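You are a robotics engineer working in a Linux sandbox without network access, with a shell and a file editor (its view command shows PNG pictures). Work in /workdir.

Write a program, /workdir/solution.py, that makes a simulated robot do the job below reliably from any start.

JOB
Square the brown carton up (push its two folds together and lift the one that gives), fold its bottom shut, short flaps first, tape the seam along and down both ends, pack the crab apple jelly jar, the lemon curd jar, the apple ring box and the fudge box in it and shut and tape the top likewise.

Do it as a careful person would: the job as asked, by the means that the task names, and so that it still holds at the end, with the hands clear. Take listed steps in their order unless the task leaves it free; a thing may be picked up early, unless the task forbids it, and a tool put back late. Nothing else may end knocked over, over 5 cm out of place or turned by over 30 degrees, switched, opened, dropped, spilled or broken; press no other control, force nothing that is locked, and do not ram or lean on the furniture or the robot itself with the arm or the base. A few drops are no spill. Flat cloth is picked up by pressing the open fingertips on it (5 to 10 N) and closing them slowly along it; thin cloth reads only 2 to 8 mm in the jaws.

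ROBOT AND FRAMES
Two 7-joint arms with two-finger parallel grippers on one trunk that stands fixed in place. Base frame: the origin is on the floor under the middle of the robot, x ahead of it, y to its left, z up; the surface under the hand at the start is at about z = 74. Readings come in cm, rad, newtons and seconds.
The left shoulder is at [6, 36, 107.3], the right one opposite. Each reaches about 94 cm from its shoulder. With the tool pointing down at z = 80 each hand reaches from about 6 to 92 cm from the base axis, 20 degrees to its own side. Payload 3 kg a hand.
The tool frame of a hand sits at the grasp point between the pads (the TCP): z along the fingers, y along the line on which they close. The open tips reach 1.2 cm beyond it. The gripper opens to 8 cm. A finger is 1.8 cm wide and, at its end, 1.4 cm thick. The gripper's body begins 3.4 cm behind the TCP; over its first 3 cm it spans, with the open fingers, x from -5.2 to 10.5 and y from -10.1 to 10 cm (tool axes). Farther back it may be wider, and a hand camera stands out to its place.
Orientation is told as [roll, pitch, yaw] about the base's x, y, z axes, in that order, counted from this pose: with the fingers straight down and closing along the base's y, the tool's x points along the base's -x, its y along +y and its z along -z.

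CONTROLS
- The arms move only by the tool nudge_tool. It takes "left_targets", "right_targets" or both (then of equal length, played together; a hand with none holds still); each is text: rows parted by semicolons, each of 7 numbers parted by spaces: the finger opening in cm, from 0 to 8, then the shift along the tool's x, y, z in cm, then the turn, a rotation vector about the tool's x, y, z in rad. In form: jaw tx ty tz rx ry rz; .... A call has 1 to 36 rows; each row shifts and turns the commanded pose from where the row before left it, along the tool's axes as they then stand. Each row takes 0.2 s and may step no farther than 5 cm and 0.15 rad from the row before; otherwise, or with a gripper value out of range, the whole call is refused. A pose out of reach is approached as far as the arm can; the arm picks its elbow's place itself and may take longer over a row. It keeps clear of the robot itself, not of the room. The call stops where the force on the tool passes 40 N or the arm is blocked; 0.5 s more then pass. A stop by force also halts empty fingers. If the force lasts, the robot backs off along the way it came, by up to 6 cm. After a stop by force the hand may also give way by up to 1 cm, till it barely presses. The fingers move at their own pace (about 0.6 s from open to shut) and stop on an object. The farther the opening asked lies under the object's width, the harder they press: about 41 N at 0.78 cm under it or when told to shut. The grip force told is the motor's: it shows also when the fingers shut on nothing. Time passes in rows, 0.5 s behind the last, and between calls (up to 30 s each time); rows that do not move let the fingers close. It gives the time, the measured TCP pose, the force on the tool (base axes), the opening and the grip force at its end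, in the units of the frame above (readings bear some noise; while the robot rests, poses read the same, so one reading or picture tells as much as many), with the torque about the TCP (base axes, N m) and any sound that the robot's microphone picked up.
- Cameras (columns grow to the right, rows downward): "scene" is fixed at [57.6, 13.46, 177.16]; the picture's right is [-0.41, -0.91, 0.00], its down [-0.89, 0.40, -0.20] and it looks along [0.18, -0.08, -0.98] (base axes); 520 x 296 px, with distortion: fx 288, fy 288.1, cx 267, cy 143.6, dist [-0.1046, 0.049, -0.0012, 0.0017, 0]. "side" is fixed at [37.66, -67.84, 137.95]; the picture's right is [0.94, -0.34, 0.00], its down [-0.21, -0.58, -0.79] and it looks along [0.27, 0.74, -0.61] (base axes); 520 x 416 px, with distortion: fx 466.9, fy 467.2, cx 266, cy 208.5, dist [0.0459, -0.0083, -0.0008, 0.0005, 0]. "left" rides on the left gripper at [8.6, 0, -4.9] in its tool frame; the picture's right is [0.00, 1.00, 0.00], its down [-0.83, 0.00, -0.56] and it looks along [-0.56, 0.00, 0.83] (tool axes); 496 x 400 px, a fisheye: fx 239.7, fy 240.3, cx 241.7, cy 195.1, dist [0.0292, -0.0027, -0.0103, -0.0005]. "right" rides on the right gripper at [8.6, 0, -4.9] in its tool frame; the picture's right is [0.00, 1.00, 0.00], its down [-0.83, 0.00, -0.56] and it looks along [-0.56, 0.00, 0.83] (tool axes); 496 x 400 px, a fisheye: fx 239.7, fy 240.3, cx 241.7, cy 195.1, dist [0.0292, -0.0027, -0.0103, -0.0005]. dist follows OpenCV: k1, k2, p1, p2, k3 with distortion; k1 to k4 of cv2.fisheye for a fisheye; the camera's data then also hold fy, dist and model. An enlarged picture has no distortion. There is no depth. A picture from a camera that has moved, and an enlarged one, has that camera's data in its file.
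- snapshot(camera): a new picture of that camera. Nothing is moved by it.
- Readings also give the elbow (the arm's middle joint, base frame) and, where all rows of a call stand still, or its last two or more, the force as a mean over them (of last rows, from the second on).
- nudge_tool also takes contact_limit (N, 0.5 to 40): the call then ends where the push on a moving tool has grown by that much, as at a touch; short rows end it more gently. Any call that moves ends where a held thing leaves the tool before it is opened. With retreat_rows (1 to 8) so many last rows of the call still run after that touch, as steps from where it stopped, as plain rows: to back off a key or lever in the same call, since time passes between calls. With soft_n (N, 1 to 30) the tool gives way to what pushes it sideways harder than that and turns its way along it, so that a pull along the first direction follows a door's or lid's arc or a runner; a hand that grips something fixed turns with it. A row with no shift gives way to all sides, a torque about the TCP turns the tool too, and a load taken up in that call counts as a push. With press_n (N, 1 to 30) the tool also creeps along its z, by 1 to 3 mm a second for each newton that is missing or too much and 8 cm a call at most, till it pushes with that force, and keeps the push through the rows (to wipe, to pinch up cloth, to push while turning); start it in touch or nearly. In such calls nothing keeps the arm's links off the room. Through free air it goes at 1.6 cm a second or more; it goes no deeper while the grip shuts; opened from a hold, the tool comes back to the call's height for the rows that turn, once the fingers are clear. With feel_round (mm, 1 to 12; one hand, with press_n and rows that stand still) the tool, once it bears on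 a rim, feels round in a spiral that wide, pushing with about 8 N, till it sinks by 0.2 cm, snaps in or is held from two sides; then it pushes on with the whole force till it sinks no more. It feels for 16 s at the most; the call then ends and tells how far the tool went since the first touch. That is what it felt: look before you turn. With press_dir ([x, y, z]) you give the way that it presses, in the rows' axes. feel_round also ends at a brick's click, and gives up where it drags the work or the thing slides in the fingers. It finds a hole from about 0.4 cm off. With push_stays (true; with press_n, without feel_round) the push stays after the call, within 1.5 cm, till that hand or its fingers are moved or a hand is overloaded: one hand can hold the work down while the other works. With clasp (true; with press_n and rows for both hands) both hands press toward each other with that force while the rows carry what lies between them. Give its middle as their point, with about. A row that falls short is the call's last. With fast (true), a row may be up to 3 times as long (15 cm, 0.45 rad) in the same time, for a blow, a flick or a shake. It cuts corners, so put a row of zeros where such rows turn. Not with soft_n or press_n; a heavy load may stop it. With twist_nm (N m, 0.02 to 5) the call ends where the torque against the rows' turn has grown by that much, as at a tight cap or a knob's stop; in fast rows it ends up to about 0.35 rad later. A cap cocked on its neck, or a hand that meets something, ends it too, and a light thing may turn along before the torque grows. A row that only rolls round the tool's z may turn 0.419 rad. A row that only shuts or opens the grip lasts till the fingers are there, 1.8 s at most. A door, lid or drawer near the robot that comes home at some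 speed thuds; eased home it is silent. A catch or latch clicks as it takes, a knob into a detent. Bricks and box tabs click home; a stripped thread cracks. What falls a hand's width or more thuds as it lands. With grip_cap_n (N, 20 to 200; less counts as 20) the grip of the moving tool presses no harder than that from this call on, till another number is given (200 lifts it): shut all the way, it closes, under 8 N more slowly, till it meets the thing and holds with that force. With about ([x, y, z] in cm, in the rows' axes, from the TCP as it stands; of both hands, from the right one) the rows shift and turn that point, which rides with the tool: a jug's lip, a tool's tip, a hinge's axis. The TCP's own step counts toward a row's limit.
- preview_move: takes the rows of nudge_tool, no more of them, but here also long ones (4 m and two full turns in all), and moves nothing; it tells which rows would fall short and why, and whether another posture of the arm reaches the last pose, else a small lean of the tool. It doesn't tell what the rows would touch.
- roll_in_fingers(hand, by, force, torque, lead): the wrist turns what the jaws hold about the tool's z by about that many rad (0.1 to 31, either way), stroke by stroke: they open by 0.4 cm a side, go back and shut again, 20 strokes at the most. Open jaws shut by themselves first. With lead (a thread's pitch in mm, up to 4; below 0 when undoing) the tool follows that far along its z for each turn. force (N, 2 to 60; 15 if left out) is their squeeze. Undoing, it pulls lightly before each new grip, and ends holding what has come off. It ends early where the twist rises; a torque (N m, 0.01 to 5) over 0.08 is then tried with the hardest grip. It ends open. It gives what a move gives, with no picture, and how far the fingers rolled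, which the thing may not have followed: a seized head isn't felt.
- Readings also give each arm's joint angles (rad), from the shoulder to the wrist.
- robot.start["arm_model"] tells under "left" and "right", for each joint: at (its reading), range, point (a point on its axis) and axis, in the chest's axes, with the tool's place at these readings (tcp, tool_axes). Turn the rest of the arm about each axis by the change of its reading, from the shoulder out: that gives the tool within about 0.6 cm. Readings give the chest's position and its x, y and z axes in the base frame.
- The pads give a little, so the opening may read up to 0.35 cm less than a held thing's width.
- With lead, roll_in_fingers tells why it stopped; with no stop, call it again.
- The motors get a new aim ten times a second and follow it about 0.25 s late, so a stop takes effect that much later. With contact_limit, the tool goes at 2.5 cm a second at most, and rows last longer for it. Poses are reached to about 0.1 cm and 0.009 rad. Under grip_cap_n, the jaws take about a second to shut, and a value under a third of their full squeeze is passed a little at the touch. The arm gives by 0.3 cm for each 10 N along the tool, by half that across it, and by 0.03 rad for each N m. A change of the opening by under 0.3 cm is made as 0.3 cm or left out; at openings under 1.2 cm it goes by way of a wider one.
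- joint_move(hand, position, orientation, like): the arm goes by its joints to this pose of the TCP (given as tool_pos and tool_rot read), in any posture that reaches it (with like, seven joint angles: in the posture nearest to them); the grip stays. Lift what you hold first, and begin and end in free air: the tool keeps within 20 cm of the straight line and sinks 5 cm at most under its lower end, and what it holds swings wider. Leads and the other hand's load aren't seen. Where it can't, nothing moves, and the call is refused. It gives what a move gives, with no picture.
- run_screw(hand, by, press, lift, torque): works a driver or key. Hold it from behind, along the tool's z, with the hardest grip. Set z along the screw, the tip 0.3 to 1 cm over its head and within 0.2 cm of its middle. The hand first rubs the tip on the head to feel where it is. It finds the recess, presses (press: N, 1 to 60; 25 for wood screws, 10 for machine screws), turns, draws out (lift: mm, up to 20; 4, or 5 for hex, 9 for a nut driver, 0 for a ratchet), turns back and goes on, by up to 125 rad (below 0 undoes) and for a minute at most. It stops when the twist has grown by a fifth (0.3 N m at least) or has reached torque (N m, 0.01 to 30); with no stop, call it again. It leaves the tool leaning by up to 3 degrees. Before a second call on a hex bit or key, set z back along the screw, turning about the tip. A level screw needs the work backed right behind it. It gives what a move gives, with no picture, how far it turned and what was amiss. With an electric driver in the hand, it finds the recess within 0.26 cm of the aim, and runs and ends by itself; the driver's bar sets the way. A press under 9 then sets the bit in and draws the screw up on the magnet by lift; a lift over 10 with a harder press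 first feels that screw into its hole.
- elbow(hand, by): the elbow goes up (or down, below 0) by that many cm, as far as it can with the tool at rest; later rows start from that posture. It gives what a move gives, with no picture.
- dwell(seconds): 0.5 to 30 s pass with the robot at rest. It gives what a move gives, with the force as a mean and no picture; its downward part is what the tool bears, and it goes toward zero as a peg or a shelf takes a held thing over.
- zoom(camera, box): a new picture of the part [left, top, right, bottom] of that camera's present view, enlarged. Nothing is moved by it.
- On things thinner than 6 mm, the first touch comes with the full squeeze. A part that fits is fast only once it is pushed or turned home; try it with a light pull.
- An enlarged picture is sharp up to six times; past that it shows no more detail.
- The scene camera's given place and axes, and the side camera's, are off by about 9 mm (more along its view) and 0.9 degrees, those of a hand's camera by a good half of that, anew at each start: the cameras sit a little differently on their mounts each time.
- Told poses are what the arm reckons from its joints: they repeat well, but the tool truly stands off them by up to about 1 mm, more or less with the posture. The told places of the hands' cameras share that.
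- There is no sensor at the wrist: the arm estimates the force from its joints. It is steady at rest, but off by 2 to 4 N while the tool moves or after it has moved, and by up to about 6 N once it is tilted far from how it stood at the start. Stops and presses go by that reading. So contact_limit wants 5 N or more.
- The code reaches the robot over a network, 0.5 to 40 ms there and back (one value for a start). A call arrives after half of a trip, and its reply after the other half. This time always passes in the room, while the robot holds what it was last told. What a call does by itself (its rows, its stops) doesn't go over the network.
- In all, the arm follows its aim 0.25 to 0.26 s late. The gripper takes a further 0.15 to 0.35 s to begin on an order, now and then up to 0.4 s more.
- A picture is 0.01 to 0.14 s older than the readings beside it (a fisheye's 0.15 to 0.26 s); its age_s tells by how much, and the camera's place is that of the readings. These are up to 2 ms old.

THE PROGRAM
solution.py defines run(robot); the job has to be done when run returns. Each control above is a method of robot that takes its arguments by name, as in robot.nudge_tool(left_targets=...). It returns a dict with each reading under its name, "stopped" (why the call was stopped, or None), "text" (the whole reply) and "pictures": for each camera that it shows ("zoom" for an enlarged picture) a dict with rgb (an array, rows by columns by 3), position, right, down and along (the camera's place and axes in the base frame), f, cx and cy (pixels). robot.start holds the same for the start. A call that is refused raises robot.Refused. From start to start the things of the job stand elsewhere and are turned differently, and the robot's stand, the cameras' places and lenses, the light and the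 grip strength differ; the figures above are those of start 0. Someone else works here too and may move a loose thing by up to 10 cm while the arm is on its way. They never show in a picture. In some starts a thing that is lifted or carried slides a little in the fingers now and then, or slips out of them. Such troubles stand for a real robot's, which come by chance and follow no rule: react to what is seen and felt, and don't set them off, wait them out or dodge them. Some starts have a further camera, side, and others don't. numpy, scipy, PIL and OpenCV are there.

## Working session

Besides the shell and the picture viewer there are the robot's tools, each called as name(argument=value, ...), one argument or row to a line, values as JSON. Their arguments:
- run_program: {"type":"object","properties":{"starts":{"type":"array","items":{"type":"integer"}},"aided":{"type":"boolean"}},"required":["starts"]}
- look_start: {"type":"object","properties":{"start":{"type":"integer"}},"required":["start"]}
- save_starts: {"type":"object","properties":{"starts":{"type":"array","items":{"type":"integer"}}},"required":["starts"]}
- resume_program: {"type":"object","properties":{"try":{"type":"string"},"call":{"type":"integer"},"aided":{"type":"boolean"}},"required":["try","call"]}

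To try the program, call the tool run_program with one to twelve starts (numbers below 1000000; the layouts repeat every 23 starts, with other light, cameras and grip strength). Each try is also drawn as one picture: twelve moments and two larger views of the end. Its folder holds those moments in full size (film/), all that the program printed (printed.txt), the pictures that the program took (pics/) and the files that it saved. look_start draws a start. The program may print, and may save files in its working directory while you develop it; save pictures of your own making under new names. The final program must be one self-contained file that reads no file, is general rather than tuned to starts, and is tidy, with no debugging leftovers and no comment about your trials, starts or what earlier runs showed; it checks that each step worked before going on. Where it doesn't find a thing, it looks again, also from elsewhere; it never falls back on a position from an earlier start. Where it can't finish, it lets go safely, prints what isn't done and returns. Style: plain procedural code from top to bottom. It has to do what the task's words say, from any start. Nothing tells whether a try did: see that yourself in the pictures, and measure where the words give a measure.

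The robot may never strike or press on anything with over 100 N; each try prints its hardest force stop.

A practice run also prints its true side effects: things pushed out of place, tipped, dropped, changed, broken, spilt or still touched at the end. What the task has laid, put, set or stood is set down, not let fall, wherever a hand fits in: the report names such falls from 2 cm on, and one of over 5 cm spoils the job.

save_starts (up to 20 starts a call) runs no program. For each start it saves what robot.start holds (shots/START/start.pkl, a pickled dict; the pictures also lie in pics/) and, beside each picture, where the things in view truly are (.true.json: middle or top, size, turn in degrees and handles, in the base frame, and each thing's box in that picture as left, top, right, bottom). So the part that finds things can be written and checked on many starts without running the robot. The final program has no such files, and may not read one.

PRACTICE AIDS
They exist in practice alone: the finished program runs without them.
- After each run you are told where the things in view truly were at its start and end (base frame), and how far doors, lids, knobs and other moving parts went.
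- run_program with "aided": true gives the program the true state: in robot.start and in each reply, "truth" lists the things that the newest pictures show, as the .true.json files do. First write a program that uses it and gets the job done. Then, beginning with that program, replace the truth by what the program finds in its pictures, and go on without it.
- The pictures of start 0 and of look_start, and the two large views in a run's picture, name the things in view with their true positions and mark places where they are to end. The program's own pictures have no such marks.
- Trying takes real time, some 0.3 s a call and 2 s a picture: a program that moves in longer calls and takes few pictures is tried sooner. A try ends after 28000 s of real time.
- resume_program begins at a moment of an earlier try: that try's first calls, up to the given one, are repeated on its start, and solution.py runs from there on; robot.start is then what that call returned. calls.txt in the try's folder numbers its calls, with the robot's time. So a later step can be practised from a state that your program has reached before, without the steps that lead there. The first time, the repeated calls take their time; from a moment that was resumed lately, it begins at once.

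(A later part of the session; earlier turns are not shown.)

```bash
cd /workdir; cat src/a_motion.py
```

```text
import contextlib
import math
import warnings

import cv2
import numpy as np
from scipy.ndimage import binary_fill_holes
from scipy.spatial import ConvexHull
from scipy.spatial.transform import Rotation as Rot

warnings.filterwarnings('ignore', message='Gimbal lock')

# Lengths are in cm and angles in degrees. A pose is (position, 3 x 3 matrix of the tool's axes).
HANDS = ('left', 'right')
SIDE = {'left': 1, 'right': -1}
UP = np.array([0.0, 0.0, 1.0])
DOWN = np.diag([-1.0, 1.0, -1.0])
TABLE = 74.0
TIP = 1.2                   # how far the fingertips reach beyond the TCP
FINGER = 0.88               # half of a finger's width

# The carton. Its place is (x, y, yaw of its length); its flaps are counted from upright, inward.
LONG, SHORT, WALL, FLAP, CARD = 21.0, 15.0, 9.6, 7.5, 0.35
STEP, SLOT = 0.4, 0.3       # the short flaps are hinged so much lower; all flaps are so much narrower at each side
FLAT = 2.0                  # how far it gapes when flat
LYING, ON_FLAPS, ON_BASE = 0.0, 17.05, 9.8      # how it stands: the height of its upper hinges, if it has any

# The tape gun, in its own frame: x from the handle to the roller, y toward the roll, z up as it lies on the table.
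GUN = 'tape gun'
HANDLE = 2.2                # its handle's thickness
GUN_AXIS = 2.9              # height of its middle plane as it lies
ROLL_AT, ROLLER_AT, ROLLER = np.array([13.1, 2.6, 0.0]), np.array([23.55, -3.35, 0.0]), 1.2
GRIP_AT = np.array([5.0, 0.0, 0.35])
GUN_TILT = 30.0             # so tilted, the hand's body rests on the handle and the gun cannot droop

# The goods, each with its spot in the carton (along, across, floor) and the hand's turn and lean there.
GOODS = {
    'fudge box': dict(size=(7.0, 4.5, 4.0), colour='purple', hand='right', spot=(0.3, 1.0, 0.4), turn=-90, lean=15),
    'apple ring box': dict(size=(7.5, 4.0, 6.0), colour='green', hand='left', spot=(5.9, -1.0, 0.75), turn=-90, lean=0),
    'crab apple jelly jar': dict(size=(5.0, 5.0, 6.2), colour='red', hand='left', spot=(-5.5, -3.3, 0.75), turn=-90, lean=0),
    'lemon curd jar': dict(size=(5.0, 5.0, 6.2), colour='yellow', hand='right', spot=(-5.5, 3.3, 0.75), turn=90, lean=0),
}

S = {}                      # the robot, its newest readings, what it was last told and what it has found


class Failed(Exception):
    """A step did not work."""


# ---------------------------------------------------------------- geometry

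def unit(v):
    v = np.asarray(v, float)
    return v / np.linalg.norm(v)


def sin(deg):
    return np.sin(np.radians(deg))


def cos(deg):
    return np.cos(np.radians(deg))


def rot(axis, deg):
    return Rot.from_rotvec(unit(axis) * math.radians(deg)).as_matrix()


def wrap(deg, period=360):
    return (deg + period / 2) % period - period / 2


def heading(deg):
    return np.array([cos(deg), sin(deg), 0.0])


def bearing(v):
    return math.degrees(math.atan2(v[1], v[0]))


def down(yaw):
    return rot(UP, yaw) @ DOWN


def frame(z, y):
    z = unit(z)
    y = unit(np.asarray(y, float) - z * (np.asarray(y, float) @ z))
    return np.column_stack([np.cross(y, z), y, z])


def at(place, a, b, z):
    """The point a along and b across a place (x, y, yaw), z above the table."""
    return np.array([place[0], place[1], TABLE + z]) + a * heading(place[2]) + b * heading(place[2] + 90)


def shoulder(hand):
    return np.array([6.0, 36.0 * SIDE[hand], 107.3])


# ---------------------------------------------------------------- moving the arms

def call(control, **arguments):
    try:
        S['now'] = getattr(S['robot'], control)(**arguments)
    except S['robot'].Refused as refusal:
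        raise Failed('the robot refused: %s' % refusal)
    S['heard'] += ' '.join(line for line in S['now']['text'].split('\n') if 'heard' in line)
    return S['now']


def pose(hand):
    now = S['now']
    return np.array(now[hand + '_tool_pos'], float), Rot.from_euler('xyz', now[hand + '_tool_rot']).as_matrix() @ DOWN


def force(hand):
    return np.array(S['now'][hand + '_contact_force'], float)


def gap(hand):
    return S['now'][hand + '_finger_gap']


def holds(hand):
    return S['jaw'][hand] == 0 and gap(hand) > 1.5


def wait(seconds):
    call('dwell', seconds=seconds)


def setup(robot):
    S.update(robot=robot, heard='', at={}, put_back={})
    wait(0.5)
    S['cmd'] = {h: pose(h) for h in HANDS}
    S['jaw'] = {h: 8.0 for h in HANDS}


def rows(hand, poses):
    p0, r0 = S['cmd'][hand]
    out = []
    for p, r in poses:
        out.append('%.2f %.4f %.4f %.4f %.5f %.5f %.5f' % (
            S['jaw'][hand], *(r0.T @ (p - p0)), *Rot.from_matrix(r0.T @ r).as_rotvec()))
        p0, r0 = p, r
    return '; '.join(out)


def follow(paths, step=4.0, turn=0.14, jaw=None, **options):
    """Play the hands' paths (equally long lists of poses) together, in rows of at most step cm and turn rad."""
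    for hand in paths:
        if jaw is not None:
            S['jaw'][hand] = jaw
    dense = {h: [] for h in paths}
    last = {h: S['cmd'][h] for h in paths}
    for goals in zip(*paths.values()):
        goal = dict(zip(paths, goals))
        spin = {h: Rot.from_matrix(last[h][1].T @ goal[h][1]).as_rotvec() for h in paths}
        n = math.ceil(max(max(np.linalg.norm(goal[h][0] - last[h][0]) / step, np.linalg.norm(spin[h]) / turn, 0.5)
                          for h in paths) - 1e-6)
        for h in paths:
            dense[h] += [(last[h][0] + (goal[h][0] - last[h][0]) * k / n,
                          last[h][1] @ Rot.from_rotvec(spin[h] * k / n).as_matrix()) for k in range(1, n + 1)]
        last = goal
    for i in range(0, len(dense[hand]), 36):
        part = {h: dense[h][i:i + 36] for h in paths}
        reply = call('nudge_tool', **{h + '_targets': rows(h, part[h]) for h in paths}, **options)
        short = [line for line in reply['text'].split('\n') if 'short' in line]
        for h in paths:
            off = np.linalg.norm(pose(h)[0] - part[h][-1][0]) > 2.0
            S['cmd'][h] = pose(h) if reply['stopped'] or short or off else part[h][-1]
        if reply['stopped'] and 'contact_limit' in options:
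            break
        if reply['stopped'] or short:
            raise Failed('a move did not finish: %s' % (reply['stopped'] or short[0]))
    return reply


def go(hand, *poses, **options):
    return follow({hand: poses or [S['cmd'][hand]]}, **options)


def approach(paths, step=1.0):
    """Play paths on which the hands should meet nothing, and stop at once if they do."""
    if follow(paths, step=step, contact_limit=12)['stopped']:
        raise Failed('a hand met something on its way')


def both(poses, values, **options):
    """Move both hands through poses(side, value) for each of the values."""
    return follow({h: [poses(SIDE[h], v) for v in values] for h in HANDS}, **options)


def shifted(hand, by):
    p, r = S['cmd'][hand]
    return p + by, r


def lean_and_yaw(hand, p, r):
    """Split an orientation into a lean and the yaw by which the wrist gets there."""
    axis = np.cross(-UP, r[:, 2])
    lean = axis / (np.linalg.norm(axis) + 1e-12) * math.acos(np.clip(-r[2, 2], -1, 1))
    yaw = bearing(-(Rot.from_rotvec(-lean).as_matrix() @ r)[:, 0])
    middle = bearing(p - shoulder(hand)) - 57 * SIDE[hand]
    return lean, middle + wrap(yaw - middle)


def arc(hand, goal, n=8):
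    """A straight path to a pose on which the wrist turns the way that it has room for."""
    start = S['cmd'][hand]
    (lean0, yaw0), (lean1, yaw1) = lean_and_yaw(hand, *start), lean_and_yaw(hand, *goal)
    return [(start[0] + (goal[0] - start[0]) * t,
             Rot.from_rotvec(lean0 + (lean1 - lean0) * t).as_matrix() @ down(yaw0 + (yaw1 - yaw0) * t))
            for t in np.arange(1, n + 1) / n]


def within_reach(hand, p, r):
    """The pose, drawn toward the shoulder by as much as the arm is too short for it."""
    out = p - 20.7 * r[:, 2] - shoulder(hand)
    wrist = math.hypot(out @ r[:, 2], np.linalg.norm(np.cross(out, r[:, 2])) - 8.5)
    return p - max(0.0, wrist - 70.5) * 1.1 * heading(bearing(out)), r


def travel(goals, height, **options):
    """Take the hands up to a height over the table, across, and down to their goals."""
    def high(p, r):
        return np.array([p[0], p[1], max(p[2], TABLE + height)]), r

    n = math.ceil(max(abs(lean_and_yaw(h, *g)[1] - lean_and_yaw(h, *S['cmd'][h])[1]) for h, g in goals.items()) / 48 + 0.01)
    paths = {}
    for hand, goal in goals.items():
        start = S['cmd'][hand]
        S['cmd'][hand] = high(*start)
        paths[hand] = [within_reach(hand, *via) for via in [high(*start)] + arc(hand, high(*goal), n)] + [goal]
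        S['cmd'][hand] = start
    return follow(paths, **options)


def bear_down(hand, poses, newtons):
    """Step through the poses until the hand bears on something with a force."""
    free = force(hand)[2]
    for goal in poses:
        go(hand, goal, step=0.8)
        if force(hand)[2] - free > newtons:
            return
    raise Failed('the %s hand meets nothing to bear on' % hand)


def rest(*hands, swing=1.1):
    """Take hands out of the way. With more swing an arm keeps its elbow out from here on, which leaves room for the other."""
    goals = {h: (np.array([56.0, 30.0 * SIDE[h], TABLE + 32]), down(-30 * SIDE[h])) for h in hands or HANDS}
    posture = np.array([0.07 - swing, -0.11 - 0.13 * swing, swing, 2.23, 0.24 * swing, 1.05, -0.4 - 0.19 * swing])
    travel(goals, 30)
    for hand, (p, r) in goals.items():
        for share in (1.0, 0.5, 1.0, 0.3, 1.0):
            joints = np.array(S['now'][hand + '_joint angles'])
            if abs(posture - joints).max() > 0.2:
                with contextlib.suppress(Failed):
                    call('joint_move', hand=hand, position=p.tolist(), orientation=Rot.from_matrix(r @ DOWN).as_euler('xyz').tolist(),
                         like=(joints + share * (posture - joints)).tolist())
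                S['cmd'][hand] = pose(hand)


def back_off():
    """Lift both hands off whatever they bear on. A hand that carries something keeps it."""
    for hand in HANDS:
        try:
            p, r = S['cmd'][hand] = pose(hand)
            if not holds(hand):
                go(hand, jaw=min(8.0, gap(hand) + 2))
                p = p - 2.5 * r[:, 2]
            go(hand, (p, r), within_reach(hand, p + UP * np.clip(TABLE + 30 - p[2], 3, 14), r), step=1.5)
        except Failed as trouble:
            print('The %s hand is not clear: %s' % (hand, trouble))


def attempt(action, *arguments):
    """Tell whether an action ran to its end; if not, the hands back off."""
    try:
        action(*arguments)
    except Failed as trouble:
        print('Trouble: %s' % trouble)
        back_off()
        return False
    return True


def tries(failure, count=3):
    yield from range(count)
    raise Failed(failure)
```

```bash
cd /workdir; cat src/b_vision.py src/b2_find.py
```

```text
# ---------------------------------------------------------------- pictures

FOCAL, CENTRE, SIZE = 280.0, np.array([400.0, 190.0]), (800, 350)
SIGHT = 13.0                # a view is aimed so far above its camera's axis, which keeps the fingers out of it
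CAMERA_AT, CAMERA_TILT = np.array([8.6, 0.0, -4.9]), 34.0
PIXELS = np.dstack([*((np.mgrid[:SIZE[1], :SIZE[0]][::-1] - CENTRE[:, None, None]) / FOCAL), np.ones(SIZE[::-1])])
RIM = 0.12                  # the card's edges show so much farther out than its folds
MOUNT = {hand: np.zeros(6) for hand in HANDS}       # by how much each camera is off its told place and axes


def make_view(hand, picture):
    """A hand camera's picture without its distortion, with its hues measured against the table's."""
    tilt = rot([1, 0, 0], SIGHT)
    ray = PIXELS @ tilt.T
    spread = np.hypot(ray[..., 0], ray[..., 1]) + 1e-9
    angle = np.arctan2(spread, ray[..., 2])
    scale = angle * np.polyval([*picture['dist'][::-1], 1], angle ** 2) / spread
    rgb = cv2.remap(picture['rgb'].astype(np.float32), np.float32(ray[..., 0] * scale * picture['f'] + picture['cx']),
                    np.float32(ray[..., 1] * scale * picture['fy'] + picture['cy']), cv2.INTER_CUBIC)
    rgb = cv2.GaussianBlur(np.maximum(rgb, 0), (0, 0), 0.7)
    view = dict(hand=hand, rgb=rgb, eye=np.array(picture['position']),
                axes=tilt.T @ np.array([picture['right'], picture['down'], picture['along']]))
    level = np.log(cv2.GaussianBlur(rgb, (0, 0), 1.0) + 6)
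    hue = level[..., [0, 2]] - level[..., [1]]
    x, y = on_plane(view, 0)
    green = (x > 58) & (x < 90) & (abs(y) < 55) & (hue.max(axis=2) < -0.05)
    if green.sum() > 3000:
        S['green', hand] = np.median(hue[green], axis=0), np.median(rgb[green, 1])
    view['red'], view['blue'] = np.moveaxis(hue - S['green', hand][0], 2, 0)
    view['light'] = rgb.max(axis=2)
    view['shade'] = np.clip(1 - view['light'] / S['green', hand][1], 0, 0.6)
    return view


def camera(view, mount=None):
    mount = MOUNT[view['hand']] if mount is None else mount
    return view['eye'] + mount[:3] @ view['axes'], Rot.from_rotvec(np.radians(mount[3:])).as_matrix() @ view['axes']


def project(view, points, mount=None):
    eye, axes = camera(view, mount)
    seen = (points - eye) @ axes.T
    return seen[..., :2] / np.maximum(seen[..., 2:], 0.5) * FOCAL + CENTRE


def on_plane(view, height):
    """For each pixel, the x and y that it shows at a height over the table."""
    eye, axes = camera(view)
    ray = PIXELS @ axes
    return np.moveaxis(eye[:2] + ray[..., :2] * (TABLE + height - eye[2]) / np.minimum(ray[..., 2:], -1e-3), 2, 0)


def sample(image, pixels):
    pixels = np.float32(pixels)
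    return cv2.remap(np.float32(image), pixels[..., 0], pixels[..., 1], cv2.INTER_LINEAR)


# ---------------------------------------------------------------- models: lists of prisms, each as its two end faces

def block(origin, axes, *spans):
    (x0, x1), (y0, y1), (z0, z1) = spans
    return origin + np.array([[[x0, y0, z], [x1, y0, z], [x1, y1, z], [x0, y1, z]] for z in (z0, z1)]) @ np.array(axes)


def drum(origin, axes, centre, radius, span):
    ring = np.arange(0, 360, 18)
    return origin + np.array([np.column_stack([centre[0] + radius * cos(ring), centre[1] + radius * sin(ring), ring * 0 + z])
                              for z in span]) @ np.array(axes)


def footing(place):
    return at(place, 0, 0, 0), (heading(place[2]), heading(place[2] + 90), UP)


def carton_walls(origin, along, across, axis, flaps, under):
    """The walls round an axis, with the flaps at the axis' end and at its start folded in by their angles."""
    corners = [origin + a * LONG / 2 * along + b * SHORT / 2 * across for a, b in ((1, -1), (1, 1), (-1, 1), (-1, -1), (1, -1))]
    solids, thick = [], (-CARD / 2, CARD / 2)
    for k, angle in enumerate(flaps):
        run = unit(corners[k + 1] - corners[k])
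        out = np.cross(run, axis)
        middle = (corners[k] + corners[k + 1] + CARD * out) / 2
        half, high = (LONG / 2 + RIM, WALL / 2) if k % 2 else (SHORT / 2 + RIM, WALL / 2 - STEP)
        solids.append(block(middle, (run, out, axis), (-half, half), thick, (-high, high)))
        for end, fold in ((axis, angle), (-axis, under)):
            solids.append(block(middle + high * end, (run, out * cos(fold) + end * sin(fold), end * cos(fold) - out * sin(fold)),
                                (SLOT - half, half - SLOT), thick, (0, FLAP + 2 * RIM)))
    return solids


def lying_carton(q):
    """The carton on a long wall: the place of its middle and the angle by which it is opened."""
    along = heading(q[2])
    across = UP * sin(q[3]) - along * cos(q[3])
    return carton_walls(at(q, 0, 0, CARD + SHORT / 2 * sin(q[3])), along, across, np.cross(along, UP), [0] * 4, 0)


def upright_carton(q, hinge):
    """The carton on its open or its shut flaps: its place, its skew and the angles of its upper flaps."""
    origin = at(q, 0, 0, hinge + RIM - WALL / 2)
    return carton_walls(origin, heading(q[2]), heading(q[2] + 90 + q[3]), UP, q[4:], 0 if hinge == ON_FLAPS else 90)


def good_model(q, size):
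    if size[0] == size[1]:
        return [drum(*footing(q), (0, 0), size[0] / 2 - 0.13, (0.15, size[2]))]
    return [block(*footing(q), (-size[0] / 2, size[0] / 2), (-size[1] / 2, size[1] / 2), (0, size[2]))]


def gun_model(origin, axes):
    return [block(origin, axes, (-6, 7), (-1.1, 1.1), (-1.5, 1.5)), drum(origin, axes, ROLL_AT, 3.8, (2.3, 2.5)),
            drum(origin, axes, ROLL_AT, 5.5, (-2.4, 2.4)), drum(origin, axes, ROLLER_AT, ROLLER, (-2.5, 2.5))]


def lying_gun(q):
    return gun_model(at(q, 0, 0, GUN_AXIS), footing(q)[1])


# ---------------------------------------------------------------- fitting models to views

def silhouette(view, solids, shrink=1):
    mask = np.zeros((SIZE[1] // shrink, SIZE[0] // shrink), np.uint8)
    for solid in solids:
        pixels = np.clip((project(view, solid.reshape(-1, 3)) + 0.5) / shrink - 0.5, -2000, 2000)
        cv2.fillConvexPoly(mask, cv2.convexHull(np.int32(pixels * 8)), 1, shift=3)
    return mask > 0


def cover(views, scores, model, q, steps):
    """Change the model's numbers in ever finer steps until its silhouettes cover the most score."""
    scores = [cv2.resize(np.float32(score), (SIZE[0] // 2, SIZE[1] // 2), interpolation=cv2.INTER_AREA) for score in scores]

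    def worth(numbers):
        solids = model(numbers)
        return sum(score[silhouette(view, solids, 2)].sum() for view, score in zip(views, scores))

    q = np.array(q, float)
    best = worth(q)
    for scale in (1, 0.5, 0.25, 0.12):
        for _ in range(8):
            before = best
            for change in np.vstack([np.diag(steps), -np.diag(steps)]) * scale:
                if change.any() and (value := worth(q + change)) > best:
                    q, best = q + change, value
            if best == before:
                break
    return q, best


def visible(view, points, solids):
    """Which of the points lie in the view with none of the solids before them."""
    eye, pixels = camera(view)[0], project(view, points)
    seen = np.all((pixels > 12) & (pixels < np.array(SIZE) - 12), axis=1)
    for solid in solids:
        planes = ConvexHull(solid.reshape(-1, 3)).equations
        rate = (points - eye) @ planes[:, :3].T
        reach = -(planes[:, :3] @ eye + planes[:, 3] + 0.01) / np.where(abs(rate) < 1e-9, 1e-9, rate)
        seen &= np.where(rate < 0, reach, 0).max(axis=1) > np.where(rate >= 0, reach, 1).min(axis=1).clip(None, 1)
    return seen


def edge_points(view, solids):
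    """Points on the edges that the view shows, as the two corners that they lie between and their share of the way."""
    corners = np.vstack([solid.reshape(-1, 3) for solid in solids])
    pairs, first = [], 0
    for solid in solids:
        n = solid.shape[1]
        pairs += [(first + face + k, first + face + (k + 1) % n) for face in (0, n) for k in range(n)]
        pairs += [(first + k, first + n + k) for k in range(n) if n == 4]
        first += 2 * n
    pairs = np.array(pairs)
    counts = np.rint(np.linalg.norm(corners[pairs[:, 0]] - corners[pairs[:, 1]], axis=1) / 0.8).astype(int)
    share = np.concatenate([(np.arange(n) + 0.5) / max(n, 1) for n in counts])[:, None]
    start, end = np.repeat(pairs, counts, axis=0).T
    seen = visible(view, corners[start] * (1 - share) + corners[end] * share, solids)
    return start[seen], end[seen], share[seen]


def square_to(runs):
    return runs[:, ::-1] * [1, -1] / (np.linalg.norm(runs, axis=1, keepdims=True) + 1e-9)


def edge_offsets(view, pixels, normals, sigma):
    """How far along its normal each point lies from the picture's edges nearby, and how sure that is."""
    offsets = np.arange(-math.ceil(2.5 * sigma) - 2, math.ceil(2.5 * sigma) + 3)
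    line = pixels[:, None] + offsets[None, :, None] * normals[:, None]
    beside = 1.5 * normals[:, None, ::-1] * [1, -1]
    level = np.log(sum(sample(view['rgb'], line + k * beside) for k in (-1, 0, 1)) / 3 + 20)
    slope = level[:, 2:] - level[:, :-2]
    mean = slope.mean(axis=2)
    strength = np.sqrt(mean ** 2 + 3 * ((slope - mean[..., None]) ** 2).sum(axis=2))
    before, here, after = strength[:, :-2], strength[:, 1:-1], strength[:, 2:]
    where = offsets[2:-2] + np.clip((before - after) / np.minimum(before - 2 * here + after, -1e-6) / 2, -0.5, 0.5)
    weight = ((here > before) & (here >= after)) * np.minimum(here / 0.25, 1) ** 2 * np.exp(-where ** 2 / (2 * sigma ** 2))
    total = weight.sum(axis=1)
    return (weight * where).sum(axis=1) / (total + 1e-9), total / (total + 0.15)


def fit_edges(views, model, q, doubt, sigmas=(4, 3, 2, 2, 1.4, 1.4, 1, 1), mount=None):
    """Move the model's edges onto those in the views; doubt tells how far each number may be off. Gives the share of edges found too."""
    q, start_q, doubt = np.array(q, float), np.array(q, float), np.array(doubt, float)
    for sigma in sigmas:
        variants = [q] + list(q + 0.01 * np.diag(doubt))
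        corners = [np.vstack([solid.reshape(-1, 3) for solid in model(v)]) for v in variants]
        normal_matrix, right_side, found = np.eye(len(q)), (start_q - q) / doubt, []
        for view in views:
            start, end, share = edge_points(view, model(q))
            if not len(start):
                continue
            pixels = np.array([project(view, c[start] * (1 - share) + c[end] * share, mount and mount(view, v))
                               for c, v in zip(corners, variants)])
            run = project(view, corners[0][start] * (0.99 - share) + corners[0][end] * (share + 0.01), mount and mount(view, q)) - pixels[0]
            normals = square_to(run)
            offset, sure = edge_offsets(view, pixels[0], normals, sigma)
            effect = ((pixels[1:] - pixels[0]) * normals).sum(axis=2) / 0.01
            normal_matrix += effect * sure @ effect.T / (3 * sigma) ** 2
            right_side += effect * sure @ offset / (3 * sigma) ** 2
            found.append(sure)
        q += np.linalg.solve(normal_matrix, right_side) * doubt
    return q, np.concatenate(found).mean() if found else 0.0


# ---------------------------------------------------------------- finding things

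GRID = np.dstack([*np.mgrid[40:101, -80:81], np.full((61, 161), TABLE)])      # the table's plane, cm by cm


def view_pose(eye, target):
    sight = np.asarray(target, float) - eye
    r = frame(sight, np.cross(UP, sight)) @ rot([0, 1, 0], CAMERA_TILT - SIGHT)
    return eye - r @ CAMERA_AT, r


def look(*hands):
    wait(0.5)
    for hand in HANDS:
        if np.linalg.norm(pose(hand)[0] - S['cmd'][hand][0]) > 0.15 and S['jaw'][hand] > 0:
            S['cmd'][hand] = pose(hand)
    return [make_view(h, S['robot'].snapshot(camera=h)['pictures'][h]) for h in hands or HANDS]


def look_round(higher):
    """Views of the whole table, from three places for each hand."""
    views = []
    for eye, target in (((52, 32, 40), (72, 30, 0)), ((66, 28, 32), (71, -2, 0)), ((82, 27, 30), (69, 0, 0))):
        eye, target = np.add(eye, [-higher, higher / 2, TABLE + higher]), np.add(target, [0, higher, TABLE])
        travel({h: within_reach(h, *view_pose(eye * [1, SIDE[h], 1], target * [1, SIDE[h], 1])) for h in HANDS}, 28, jaw=8)
        views += look()
    return views


def coloured(view, colour):
    red, blue = view['red'], view['blue']
    return (view['light'] > 14) & {
        'table': lambda: (red > -0.12) & (red < 0.07 + 0.3 * blue) & (abs(blue) < 0.24),
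        'brown': lambda: (red > 0.2) & (red < 0.7) & (blue < -0.02) & (red > 0.15 - 0.3 * blue),
        'orange': lambda: (red > 0.55) & (red < 1.05) & (blue < -0.6) & (red > 0.3 - 0.25 * blue),
        'red': lambda: (red > 0.33) & (red * view['light'] > 32) & (blue > 0.37 - 0.62 * red) & (blue < 0.2 + 0.2 * red),
        'yellow': lambda: (red > 0.07) & (red < 0.17 - 0.25 * blue) & (blue < -0.3),
        'green': lambda: (red < -0.05) & (red < 0.03 + 0.3 * blue) & (blue < -0.13 - 0.5 * view['shade']),
        'purple': lambda: (red > 0.29) & (blue > 0.43) & (blue > 0.7 * red),
    }[colour]()


def over_table(view, height=0):
    x, y = on_plane(view, height)
    near, right, left = S['table']
    return (x > near) & (x < near + 42) & (y > right) & (y < left)


def on_grid(views, masks, height):
    """For each point of the grid, the share of the views seeing it in which it lies in the mask. Near views count most."""
    hits, seen = 0, 0
    for view, mask in zip(views, masks):
        pixels, weight = project(view, GRID + height * UP), np.linalg.norm(GRID - view['eye'], axis=2) ** -3
        hits = hits + weight * sample(cv2.blur(np.float32(mask), (3, 3)), pixels)
        seen = seen + weight * sample(view['light'] > 3, pixels)
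    return hits / np.maximum(seen, 1e-7)


def densest(views, masks, height, radius, count=1):
    """The spots on the table, at a height over it, round which the masks lie densest."""
    density = cv2.GaussianBlur(on_grid(views, masks, height), (0, 0), radius / 2)
    peaks = (density == cv2.dilate(density, np.ones((7, 7)))) & (density >= 0.3 * density.max())
    return GRID[peaks][np.argsort(-density[peaks])[:count], :2]


def find_table(views):
    """The table's near edge and its ends, and how far each point of the grid is from anything but bare table."""
    bare = np.uint8(on_grid(views, [coloured(v, 'table') for v in views], 0) > 0.45)
    _, labels, stats, _ = cv2.connectedComponentsWithStats(cv2.morphologyEx(bare, cv2.MORPH_OPEN, np.ones((3, 3))))
    top = np.isin(labels, [k for k, area in enumerate(stats[:, 4]) if k and area > 400])
    if not top.any():
        raise Failed('the table is not to be seen')
    x, y = np.where(top, GRID[..., 0], 999), np.where(top, GRID[..., 1], np.nan)[22:45]
    S['table'] = np.percentile(x.min(axis=0)[top.any(axis=0)], 35), np.nanpercentile(np.nanmin(y, axis=1), 20), np.nanpercentile(np.nanmax(y, axis=1), 80)
    S['room'] = cv2.distanceTransform(np.pad(np.uint8(top), 1), cv2.DIST_L2, 5)[1:-1, 1:-1]


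def best_cover(views, scores, model, starts, steps):
    return max((cover(views, scores, model, q, steps) for q in starts), key=lambda result: result[1])[0]


def share_of(views, masks, solids):
    inside = [silhouette(view, solids) for view in views]
    return sum((mask & area).sum() for mask, area in zip(masks, inside)) / max(sum(area.sum() for area in inside), 400)


def find_gun(views):
    """The gun is known by its red parts: the handle and the hub of the roll."""
    def red_parts(q):
        return lying_gun([*(q[:2] - (rot(UP, q[2]) @ ROLL_AT)[:2]), q[2]])[:2]

    red = [coloured(v, 'red') & over_table(v, 4) for v in views]
    starts = [[*hub, yaw] for hub in densest(views, red, 5, 6, 3) for yaw in range(-80, 81, 20)]
    place = best_cover(views, [np.where(mask, 1.0, -0.5) for mask in red], red_parts, starts, [1, 1, 5])
    place[:2] -= (rot(UP, place[2]) @ ROLL_AT)[:2]
    place, _ = fit_edges(views, lying_gun, place, [0.5, 0.5, 2])
    return place if min(share_of(views, red, [part]) for part in lying_gun(place)[:2]) > 0.45 else None


def own_colour(name, view):
    """Where a view shows a good's colour, with its lettering and pattern filled in."""
    return binary_fill_holes(cv2.morphologyEx(np.uint8(coloured(view, GOODS[name]['colour'])), cv2.MORPH_CLOSE, np.ones((5, 5))))


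def find_good(name, views):
    def model(q):
        return good_model(q, size)

    size = GOODS[name]['size']
    own = telling = [own_colour(name, v) & over_table(v, 3) for v in views]
    if GOODS[name]['colour'] == 'red':
        gun = find_gun(views)
        gun = lying_gun(S['at'][GUN] if gun is None else gun)
        telling = [mask & (cv2.dilate(np.uint8(silhouette(v, gun)), np.ones((9, 9))) == 0) for v, mask in zip(views, own)]
    bare = [(coloured(v, 'table') | (cv2.erode(np.uint8(coloured(v, 'brown')), np.ones((7, 7))) > 0)) & ~mask for v, mask in zip(views, own)]
    scores = [np.where(mask, 1.0, np.where(other, -1.0, 0.1)) for mask, other in zip(telling, bare)]
    turn = 0 if size[0] == size[1] else 12
    starts = [[*middle, yaw] for middle in densest(views, telling, size[2] * 0.6, 4, 2) for yaw in range(0, 180, 45 if turn else 180)]
    place, _ = fit_edges(views, model, best_cover(views, scores, model, starts, [1, 1, turn]), [0.3, 0.3, 4], sigmas=(3, 2, 2, 1.4))
    S['shares'] = share_of(views, telling, model(place)), share_of(views, bare, model(place))  # DEV
    return place if share_of(views, telling, model(place)) > 0.22 and share_of(views, bare, model(place)) < 0.18 else None


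def locate(name, views):
    """Find the gun or a good in the views, or else by looking round the table."""
    for higher in tries('the %s is not to be found' % name, 4):
        if higher:
            views = look_round(3 * higher)
        place = find_gun(views) if name == GUN else find_good(name, views)
        if place is not None:
            S['at'][name] = place
            return place


def is_packed(name, views, q):
    length, width, height = GOODS[name]['size']
    inside = block(*footing(q), (-LONG / 2, LONG / 2), (-SHORT / 2, SHORT / 2), (height, height + 0.5))
    print('packed', name, share_of(views, [own_colour(name, v) for v in views], [inside]) * LONG * SHORT / length / width)
    return share_of(views, [own_colour(name, v) for v in views], [inside]) * LONG * SHORT > 0.22 * length * width


def carton_scores(views):
    scores = []
    for view in views:
        card = coloured(view, 'brown') | coloured(view, 'orange')
        scores.append(np.where(card, over_table(view), np.where(coloured(view, 'table'), -1.0, -0.3)))
    return scores


def calibrate(views):
    """Find the flat carton and, from how it looks from all sides, how each camera sits on its hand."""
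    def model(q):
        return lying_carton([*q[:3], FLAT])

    def mount(view, q):
        return q[3:9] if view['hand'] == 'left' else q[9:]

    middle = densest(views, [coloured(v, 'brown') & over_table(v) for v in views], 1, 16)[0]
    place = best_cover(views, carton_scores(views), model, [[*middle, yaw] for yaw in (60, 90, 120)], [2, 2, 6])
    q, found = fit_edges(views, model, [*place, *np.zeros(12)], [1, 1, 2] + [0.4] * 12, (7, 6, 5, 4, 3, 3, 2, 2, 1.4, 1.4, 1, 1), mount)
    MOUNT.update(left=q[3:9], right=q[9:])
    return np.array([*q[:3], FLAT]), found + agreement(views, model(q)) - 1


def flap_angle(views, scores, q, hinge, k):
    """Try one flap at all angles and give that at which its rim lies on edges and its face on card."""
    angles = np.arange(-96, 91, 3)
    others = [solid for n, solid in enumerate(upright_carton(q, hinge)) if n != 3 * k + 1]
    flaps = np.array([upright_carton([*q[:4 + k], angle, *q[5 + k:]], hinge)[3 * k + 1] for angle in angles])
    root, tip = (flaps[:, :, :2] + flaps[:, :, :1:-1]).transpose(1, 2, 0, 3) / 2
    share = np.linspace(0.15, 0.9, 10)[:, None, None]
    rim, ahead = (np.concatenate([a + (b - a) * t for a, b in ((root[0], tip[0]), (root[1], tip[1]), tip)]).reshape(-1, 3)
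                  for t in (share, share + 0.01))
    worth = np.zeros(len(angles))
    for view, score in zip(views, scores):
        pixels = project(view, rim)
        sure = edge_offsets(view, pixels, square_to(project(view, ahead) - pixels), 1.6)[1]
        worth += (visible(view, rim, others) * (sure - 0.4)).reshape(-1, len(angles)).sum(axis=0)
        left = np.where(silhouette(view, others, 2), 0, score[::2, ::2])
        worth += [left[silhouette(view, [flap], 2)].sum() / 100 for flap in flaps]
    return angles[(worth - 2.0 * (abs(angles - q[4 + k]) > 12)).argmax()]


def agreement(views, solids):
    """How well a model of the carton fits: the share of it that shows card, less the card on the table that it leaves out."""
    inside = [silhouette(view, solids) for view in views]
    halo = [cv2.dilate(np.uint8(area), np.ones((41, 41))) > area for area in inside]
    scores = carton_scores(views)
    wrong = sum((area & (score == -1)).sum() + (ring & (score == 1)).sum() for area, ring, score in zip(inside, halo, scores))
    return 1 - wrong / max(sum(area.sum() for area in inside), 1)


def find_carton(views, guess, hinge):
    """Fit the carton from a guess on. Gives its numbers and how well they fit."""
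    def model(q):
        return upright_carton(q, hinge) if hinge else lying_carton(q)

    scores = carton_scores(views)
    steps, doubt = ([2, 2, 6, 0, 0, 0, 0, 0], [0.5, 0.5, 2, 2, 5, 5, 5, 5]) if hinge else ([2, 2, 6, 10], [0.5, 0.5, 2, 3])
    q = guess
    for _ in range(3):
        q, found = fit_edges(views, model, cover(views, scores, model, q, steps)[0], doubt)
        scanned = q.copy()
        for k in (1, 3, 0, 2) if hinge else ():
            scanned[4 + k] = flap_angle(views, scores, scanned, hinge, k)
        if abs(scanned - q).max() < 8:
            break
        q = scanned
    return q, found + agreement(views, model(q)) - 1


def is_taped(views, q, hinge):
    """Whether, along the seam and down each end, both halves of the tape's track differ from the card beside it."""
    def contrast(view, a, z, run):
        points = np.array([[at(q, a, b + db, hinge + z) + d * run for db in (-0.3, 0, 0.3) for d in (-0.5, 0, 0.5)] for b in (-1.1, -3.9, 1.1, 3.9)])
        level = np.log(sample(view['rgb'], project(view, points)).mean(axis=1) + 20)
        return np.linalg.norm(level[::2] - level[1::2], axis=1).min()

    seam = [max(contrast(view, a, CARD, heading(q[2])) for view in views) for a in range(-9, 10)]
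    ends = [np.median([contrast(view, side * (LONG / 2 + CARD), -z, UP) for z in (2.0, 2.6, 3.2)]) for side, view in zip((1, -1), views)]
    print('tape', np.round(min(seam), 2), np.round(ends, 2))
    return min(seam) > 0.2 and min(ends) > 0.09
```

```bash
cd /workdir; sed -n 1,330p src/c_steps.py
```

```text
# ---------------------------------------------------------------- looking at the carton

def eyes(place, top):
    """Both cameras on a carton, so that between them they see both ends and both sides."""
    target, height = at(place, 0, 0, top / 2), 26 + 0.6 * top
    return {h: within_reach(h, *view_pose(at(place, 0, 0, height) + away, target))
            for h, away in (('left', 28 * heading(np.interp(place[2], [45, 80], [72, 88]))), ('right', 26 * heading(-126)))}


def see(*guesses):
    """Look at the carton. Each guess is its numbers and how it stands; the one that fits best is given, fitted."""
    for higher in tries('the carton is not to be made out'):
        if higher:
            views = look_round(3 * higher)
            middle = densest(views, [coloured(v, 'brown') & over_table(v, 6) for v in views], 6, 16)[0]
            fits = [(*find_carton(views, [*middle, q[2] + turn, *q[3:]], hinge), hinge) for q, hinge in guesses for turn in (0, -45, 45)]
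            q, _, hinge = max(fits, key=lambda fit: fit[1])
            guesses = [(q, hinge), *guesses]
        top = max(hinge + FLAP * cos(min(np.abs(q[4:]))) if hinge else 1 + SHORT * sin(q[3]) for q, hinge in guesses)
        travel(eyes(guesses[0][0], top), top + 7)
        S['views'] = look()
        q, merit, hinge = max(((*find_carton(S['views'], *guess), guess[1]) for guess in guesses), key=lambda fit: fit[1])
        if merit > 0.33:
            return q, hinge


def see_again(hinge, *guesses):
    return see(*[(guess, hinge) for guess in guesses])[0]


def with_flaps(q, shorts=None, longs=None):
    q = np.array([*q, 0, 0, 0, 0, 0][:8], float)
    if shorts is not None:
        q[[4, 6]] = shorts
    if longs is not None:
        q[[5, 7]] = longs
    return q


def near(place, goal, distance, turn):
    return math.dist(place[:2], goal[:2]) < distance and abs(place[2] - goal[2]) < turn


def station(name):
    """Where the carton is worked on: within reach of both arms and well on the table."""
    return np.array([np.clip(S['table'][0] + 9.5, 67.5, 69), *{'flat': (-19, 90), 'roll': (-11, 90), 'work': (-1, 40)}[name]])


# ---------------------------------------------------------------- the goods

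def survey():
    """Find the table and all that is on it. Gives the flat carton."""
    for higher in tries('the flat carton is not to be found'):
        views = look_round(3 * higher)
        find_table(views)
        flat, merit = calibrate(views)
        if merit > 0.3:
            find_table(views)
            for name in (GUN, *GOODS):
                locate(name, views)
            return flat


def easy_reach(lean):
    """How far from its shoulder a hand that leans outward can take things without being tilted."""
    return 77 - 27 * sin(lean)


def grasp_pose(name, lean):
    """The hand on a good's top edge, tilted where it is far off and turned so that the fingers miss its neighbours."""
    good, where = GOODS[name], S['at'][name]
    hand, (length, width, height) = good['hand'], good['size']
    out = (at(where, 0, 0, 0) - shoulder(hand))[:2]
    tilt = math.degrees(math.asin(np.clip((np.linalg.norm(out) - easy_reach(lean)) / 21, 0, 0.6)))
    others = [good_model(S['at'][other], GOODS[other]['size'])[0] for other in GOODS if other != name]
    outlines = [np.float32(solid[0, :, :2]) for solid in others + lying_gun(S['at'][GUN])]

    def merit(yaw):
        tips = [at([*where[:2], yaw], 0, side * (width / 2 + 2), 0)[:2] for side in (1, -1)]
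        room = min(-cv2.pointPolygonTest(outline, tuple(tip), True) for outline in outlines for tip in tips)
        return min(room, 3.0) - abs(yaw - bearing(out) + (0 if tilt else 15 * SIDE[hand])) / 100

    turns = [wrap(where[2] - bearing(out), 180)] if length > width else range(-90, 91, 10)
    yaw = max((bearing(out) + turn for turn in turns), key=merit)
    return at(where, 0, 0, height - 0.7), rot(heading(bearing(out) - 90), tilt) @ down(yaw) @ rot([0, 1, 0], lean)


def pick(name, lean):
    """Look at a good from close by and take it. Gives the lean of the hand at which it hangs upright."""
    hand, width = GOODS[name]['hand'], GOODS[name]['size'][1]
    for _ in tries('the %s is not where it was seen' % name, 5):
        p, r = grasp_pose(name, lean)
        travel({hand: (p - 8 * r[:, 2], r)}, 21, jaw=min(8.0, width + 2.5))
        locate(name, look(hand))
        p, r = grasp_pose(name, lean)
        if math.dist(p - 8 * r[:, 2], pose(hand)[0]) < 2.5:
            break
    go(hand, (p - 4 * r[:, 2], r))
    approach({hand: [(p, r)]})
    go(hand, jaw=0, grip_cap_n=20)
    if abs(gap(hand) - width) > 0.6:
        go(hand, jaw=8)
        raise Failed('the %s is not between the fingers' % name)
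    S['put_back'][hand] = p, r
    go(hand, (p + 3 * UP, r), step=1.5)
    log('picked ' + name)
    return math.degrees(math.atan2(r[2, 0], -r[2, 2]))


def carry(name, place, floor, lean, height):
    """Pick a good up and set it down at a place, coming over at a height."""
    hand, (_, width, tall) = GOODS[name]['hand'], GOODS[name]['size']
    lean = pick(name, lean)

    def above(z):
        return at(place, 0, 0, floor + tall - 0.7 + z), down(place[2]) @ rot([0, 1, 0], lean)

    travel({hand: above(height)}, floor + tall + height, step=3)
    approach({hand: [above(3.0)]}, step=1.5)
    go(hand, above(0.1), step=0.5, contact_limit=14)
    log('put %s %s %s' % (name, S['now']['stopped'], np.round(pose(hand)[0] - above(0)[0], 2)))
    if not holds(hand) or pose(hand)[0][2] > above(2.0)[0][2]:
        raise Failed('the %s did not come down where it should' % name)
    go(hand, jaw=width + 1.0)
    go(hand, above(4), above(height + 2), step=2)
    S['at'][name] = np.array(place)


def put_back(hand, height=26):
    """Set what a hand holds down where it was taken from."""
    if holds(hand):
        p, r = S['put_back'][hand]
        travel({hand: (p + 7 * UP, r)}, height)
        go(hand, (p + 2.5 * UP, r), step=1.5)
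        go(hand, (p, r), step=0.5, contact_limit=10)
        go(hand, jaw=min(8.0, gap(hand) + 3.5))
        go(hand, (p + 14 * UP, r))


def zone(place, half_length, half_width, shift=0.0):
    return [at(place, shift + a * half_length, b * half_width, 0)[:2] for a in (1, -1) for b in (1, -1)]


def park(name, others, *zones):
    """See that a good stands within easy reach, and clear of the work, the gun, the other goods and the zones."""
    hand, free = GOODS[name]['hand'], np.ones(GRID.shape[:2], np.uint8)
    for corners in (*zones, zone(station('roll'), 33, 12), zone(S['at'][GUN], 6, 10.5, 2), *(zone(S['at'][n], 6.5, 6.5) for n in others)):
        cv2.fillConvexPoly(free, cv2.convexHull(np.int32(np.rint(corners - GRID[0, 0, :2])[:, ::-1])), 0)
    room = np.minimum(cv2.distanceTransform(free, cv2.DIST_L2, 5) - 4.5,
                      easy_reach(GOODS[name]['lean']) - 1 - np.linalg.norm((GRID - shoulder(hand))[..., :2], axis=2))
    way = np.linalg.norm(GRID[..., :2] - S['at'][name][:2], axis=2)
    if room.flat[way.argmin()] < 0:
        merit = np.minimum(np.minimum(room, S['room'] - 6), 1.5) - way / 100 - 9 * (GRID[..., 1] * SIDE[hand] < 0)
        spot = [*GRID.reshape(-1, 3)[merit.argmax(), :2], 0.0]
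        print('park', name, np.array(spot), merit.max().round(1))
        for _ in tries('the %s cannot be moved out of the way' % name, 5):
            if attempt(carry, name, spot, 0, 0, 8):
                return
            put_back(hand)


def clear_table(flat):
    """Move those goods aside that stand where the carton or the hands will be."""
    names = sorted(GOODS, key=lambda name: S['at'][name][0])
    for n, name in enumerate(names):
        park(name, names[:n], zone(flat, 19, 13) + zone(station('flat'), 19, 13))


def pack(name, q):
    good = GOODS[name]
    hand, (a, b, floor) = good['hand'], good['spot']
    for _ in tries('the %s does not get into the carton' % name, 5):
        rest()
        if math.dist(S['at'][name][:2], shoulder(hand)[:2]) > easy_reach(good['lean']) + 2:
            park(name, [other for other in GOODS if other != name])
        spot = [*at(q, a, b, 0)[:2], q[2] + good['turn']]
        if not attempt(carry, name, spot, floor, good['lean'], 16):
            put_back(hand)
        travel({hand: (at(spot, 0, 0, 25), down(spot[2]))}, 25)
        views = look(hand)
        q = see_again(ON_BASE, q)
        if is_packed(name, views, q):
            return q


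# ---------------------------------------------------------------- squaring and moving the carton

def drag(place, goal, top, half):
    """Slide the shut or flat carton to another place with the fingertips of both hands on its top."""
    def hands(side, q):
        lean = 20 if side < 0 and half < 12 else 0
        r = rot(heading(q[2] + 90), -lean) @ down(q[2] + 90 + side * 90)
        return at(q[:3], side * half, 0, top + FINGER * sin(lean) + q[3]) - TIP * r[:, 2], r

    place = place[:3]
    travel({h: hands(SIDE[h], [*place, 2.0]) for h in HANDS}, top + 12, jaw=7)
    both(hands, [[*place, 0.3], [*place, -0.25]], step=0.6)
    log('pressing')
    both(hands, [[*(place + (goal - place) * t), -0.25] for t in np.linspace(0, 1, 9)], step=1.2, turn=0.06)
    both(hands, [[*goal, 1.0], [*goal, 6.0]], step=2)


def carry_by_flap(place, goal, hinge):
    """Slide the open carton to another place by one of its upright long flaps."""
    def hold(q, z):
        return at(q, 0, -SHORT / 2 - CARD / 2, hinge + FLAP + z), down(q[2])

    place = place[:3]
    rest()
    travel({'right': hold(place, 3)}, hinge + FLAP + 5, jaw=4)
    approach({'right': [hold(place, -1.5)]})
    go('right', jaw=0, grip_cap_n=20)
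    go('right', *[hold(place + (goal - place) * t, -1.3) for t in np.linspace(0, 1, 7)], step=1.0, turn=0.06)
    go('right', hold(goal, -1.5))
    go('right', jaw=4)
    go('right', hold(goal, 5))


def open_up(q):
    """The left fingers stop the fold that stays down; the right ones push the other fold in and carry it up and over."""
    along = heading(q[2])
    low_fold = at(q, LONG / 2 + SHORT / 2 * cos(q[3]), 0, 0)

    def stop(angle, push, lift=0.0):
        lean = np.interp(angle, [30, 65], [0, 20])
        z = 0.3 + 2 * FINGER * sin(lean)
        heights, behind = np.array([z, z + 5.5 * cos(lean) + 4.32 * sin(lean)]), np.array([0, 4.32 * cos(lean) - 5.5 * sin(lean)])
        wall = min(0, *(((heights - CARD) * cos(angle) - CARD) / sin(angle) - behind)) if angle > 45 else 0
        r = rot(np.cross(along, UP), -lean) @ down(q[2] - 180)
        return low_fold - (wall + push) * along + (z + lift) * UP - r @ [-FINGER, 0, TIP], r

    def lift_fold(angle, push, bear=0.0, lift=0.0):
        wall = UP * sin(angle) - along * cos(angle)
        fold = low_fold + 0.37 * UP - LONG * along + SHORT * wall
        r = down(q[2])
        return fold + push * unit(low_fold + CARD * UP - fold) - bear * wall + lift * UP - r @ [-FINGER, 0, TIP], r

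    def hands(side, angle):
        push = np.interp(angle, [8, 20, 34], [1.5, 0.7, 0.2])
        return stop(angle, push) if side > 0 else lift_fold(angle, push, np.interp(angle, [30, 70, 80, 92], [0, 0.2, 0.2, 0.55]))

    start = q[3]
    travel({'left': stop(start, -1.5, 1.2), 'right': lift_fold(start, -1.5, lift=1.5)}, 10 + SHORT * sin(start), jaw=6)
    follow({'left': [stop(start, -1.5), hands(1, start)], 'right': [lift_fold(start, -1.5), hands(-1, start)]}, step=0.3)
    log('preloaded')
    both(hands, [*np.arange(start + 2, 91, 2), 92], step=1.0)
    log('opened')
    go('left', shifted('left', 2 * along), step=0.5)
    go('left', shifted('left', along + 8 * UP), shifted('left', 14 * along + 20 * UP))
    go('right', *[lift_fold(angle, 0.2, 0.5) for angle in range(94, 135, 2)], step=1.0)
    log('over')
    wait(4)
    go('right', *[lift_fold(angle, 0.2, np.interp(angle, [90, 120], [0, 0.4])) for angle in range(132, 89, -2)], step=1.0)
    go('right', shifted('right', 2 * UP), step=0.5)
    go('right', shifted('right', 5 * UP))


def square_up(q):
    q = see_again(LYING, q)
    for _ in tries('the carton does not open', 5):
        if q[3] < 20 and not near(q, station('flat'), 3, 6):
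            attempt(drag, q, station('flat'), 0.95, 14)
            q = see_again(LYING, [*station('flat'), FLAT], q)
        else:
            attempt(open_up, q)
            q = see_again(LYING, [*at(q, SHORT / 2 * cos(q[3]), 0, 0)[:2], q[2], 88], q)
            if abs(q[3] - 90) < 9:
                return q


def clasp_pose(place, side, height, roll, apart):
    """Fingertips toward an end wall; the hand is rolled about the carton's length and its wrist is kept off the table."""
    along, lean = heading(place[2]), -12 * cos(roll)
    r = rot(along, roll) @ frame(-side * along, np.cross(-side * along, UP)) @ rot([0, 1, 0], lean)
    return at(place, side * (LONG / 2 + CARD + apart + FINGER * abs(sin(lean))), 0, height) - TIP * r[:, 2], r


def roll_over(place, goal, first, last, start, end):
    """Clasp the end walls at a height, roll the hands from first to last, and set the carton down with the clasp at the end height."""
    def hands(side, q):
        return clasp_pose(q[0], side, *q[1:])

    place, free, squeeze = place[:3], 19.0, -0.7
    rest(swing=0.1)
    travel({h: hands(SIDE[h], (place, free, -90, 4)) for h in HANDS}, 30, jaw=5)
    both(hands, [(place, free, roll, 4) for roll in np.linspace(-90, first, 4)])
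    approach({h: [hands(SIDE[h], (place, start + 1, first, 3)), hands(SIDE[h], (place, start, first, 1))] for h in HANDS})
    both(hands, [(place, start, first, squeeze)], step=0.4)
    log('clasped')
    if (force('left') - force('right')) @ heading(place[2]) < 12:
        raise Failed('the carton is not between the hands')
    both(hands, [(place, 16.5, first, squeeze)], step=1.5)
    both(hands, [(place + (goal - place) * t, 16.5, first + (last - first) * t, squeeze) for t in np.linspace(0, 1, 37)[1:]], turn=0.1)
    log('rolled')
    both(hands, [(goal, end + 1, last, squeeze)], step=1.5)
    both(hands, [(goal, end, last, squeeze), (goal, end, last, 0.6)], step=0.35)
    both(hands, [(goal, end + 0.5, last, 3), (goal, free, last, 4)] + [(goal, free, roll, 4) for roll in np.linspace(last, -90, 5)])


def bring_to_work(q, hinge):
    for _ in tries('the carton cannot be moved to where it is worked on'):
        attempt(carry_by_flap, q, station('work'), hinge)
        q = see_again(hinge, [*station('work'), *q[3:]], q)
        if near(q, station('work'), 2, 7):
            return q


def stand_up(q):
    """Stand the carton on its top flaps, so that its bottom is up."""
    for _ in tries('the carton cannot be stood up'):
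        attempt(roll_over, q, station('roll') + [2, 0, 0], -30, 60, 10.0, ON_FLAPS - WALL / 2)
        q, hinge = see((with_flaps(station('roll')), ON_FLAPS), (q, LYING))
        if hinge == ON_FLAPS:
            return bring_to_work(q, hinge)


def turn_over(q):
    for _ in tries('the carton cannot be turned over', 5):
        if not near(q, station('roll'), 3, 10):
            attempt(drag, q, station('roll'), ON_FLAPS + 0.45, 9)
            q = see_again(ON_FLAPS, [*station('roll'), *q[3:]], q)
        else:
            attempt(roll_over, q, station('roll'), -160, 20, 10.2, 7.3)
            q, hinge = see((with_flaps(station('roll')), ON_BASE), (q, ON_FLAPS))
            if hinge == ON_BASE:
                return bring_to_work(q, hinge)


# ---------------------------------------------------------------- the flaps
```

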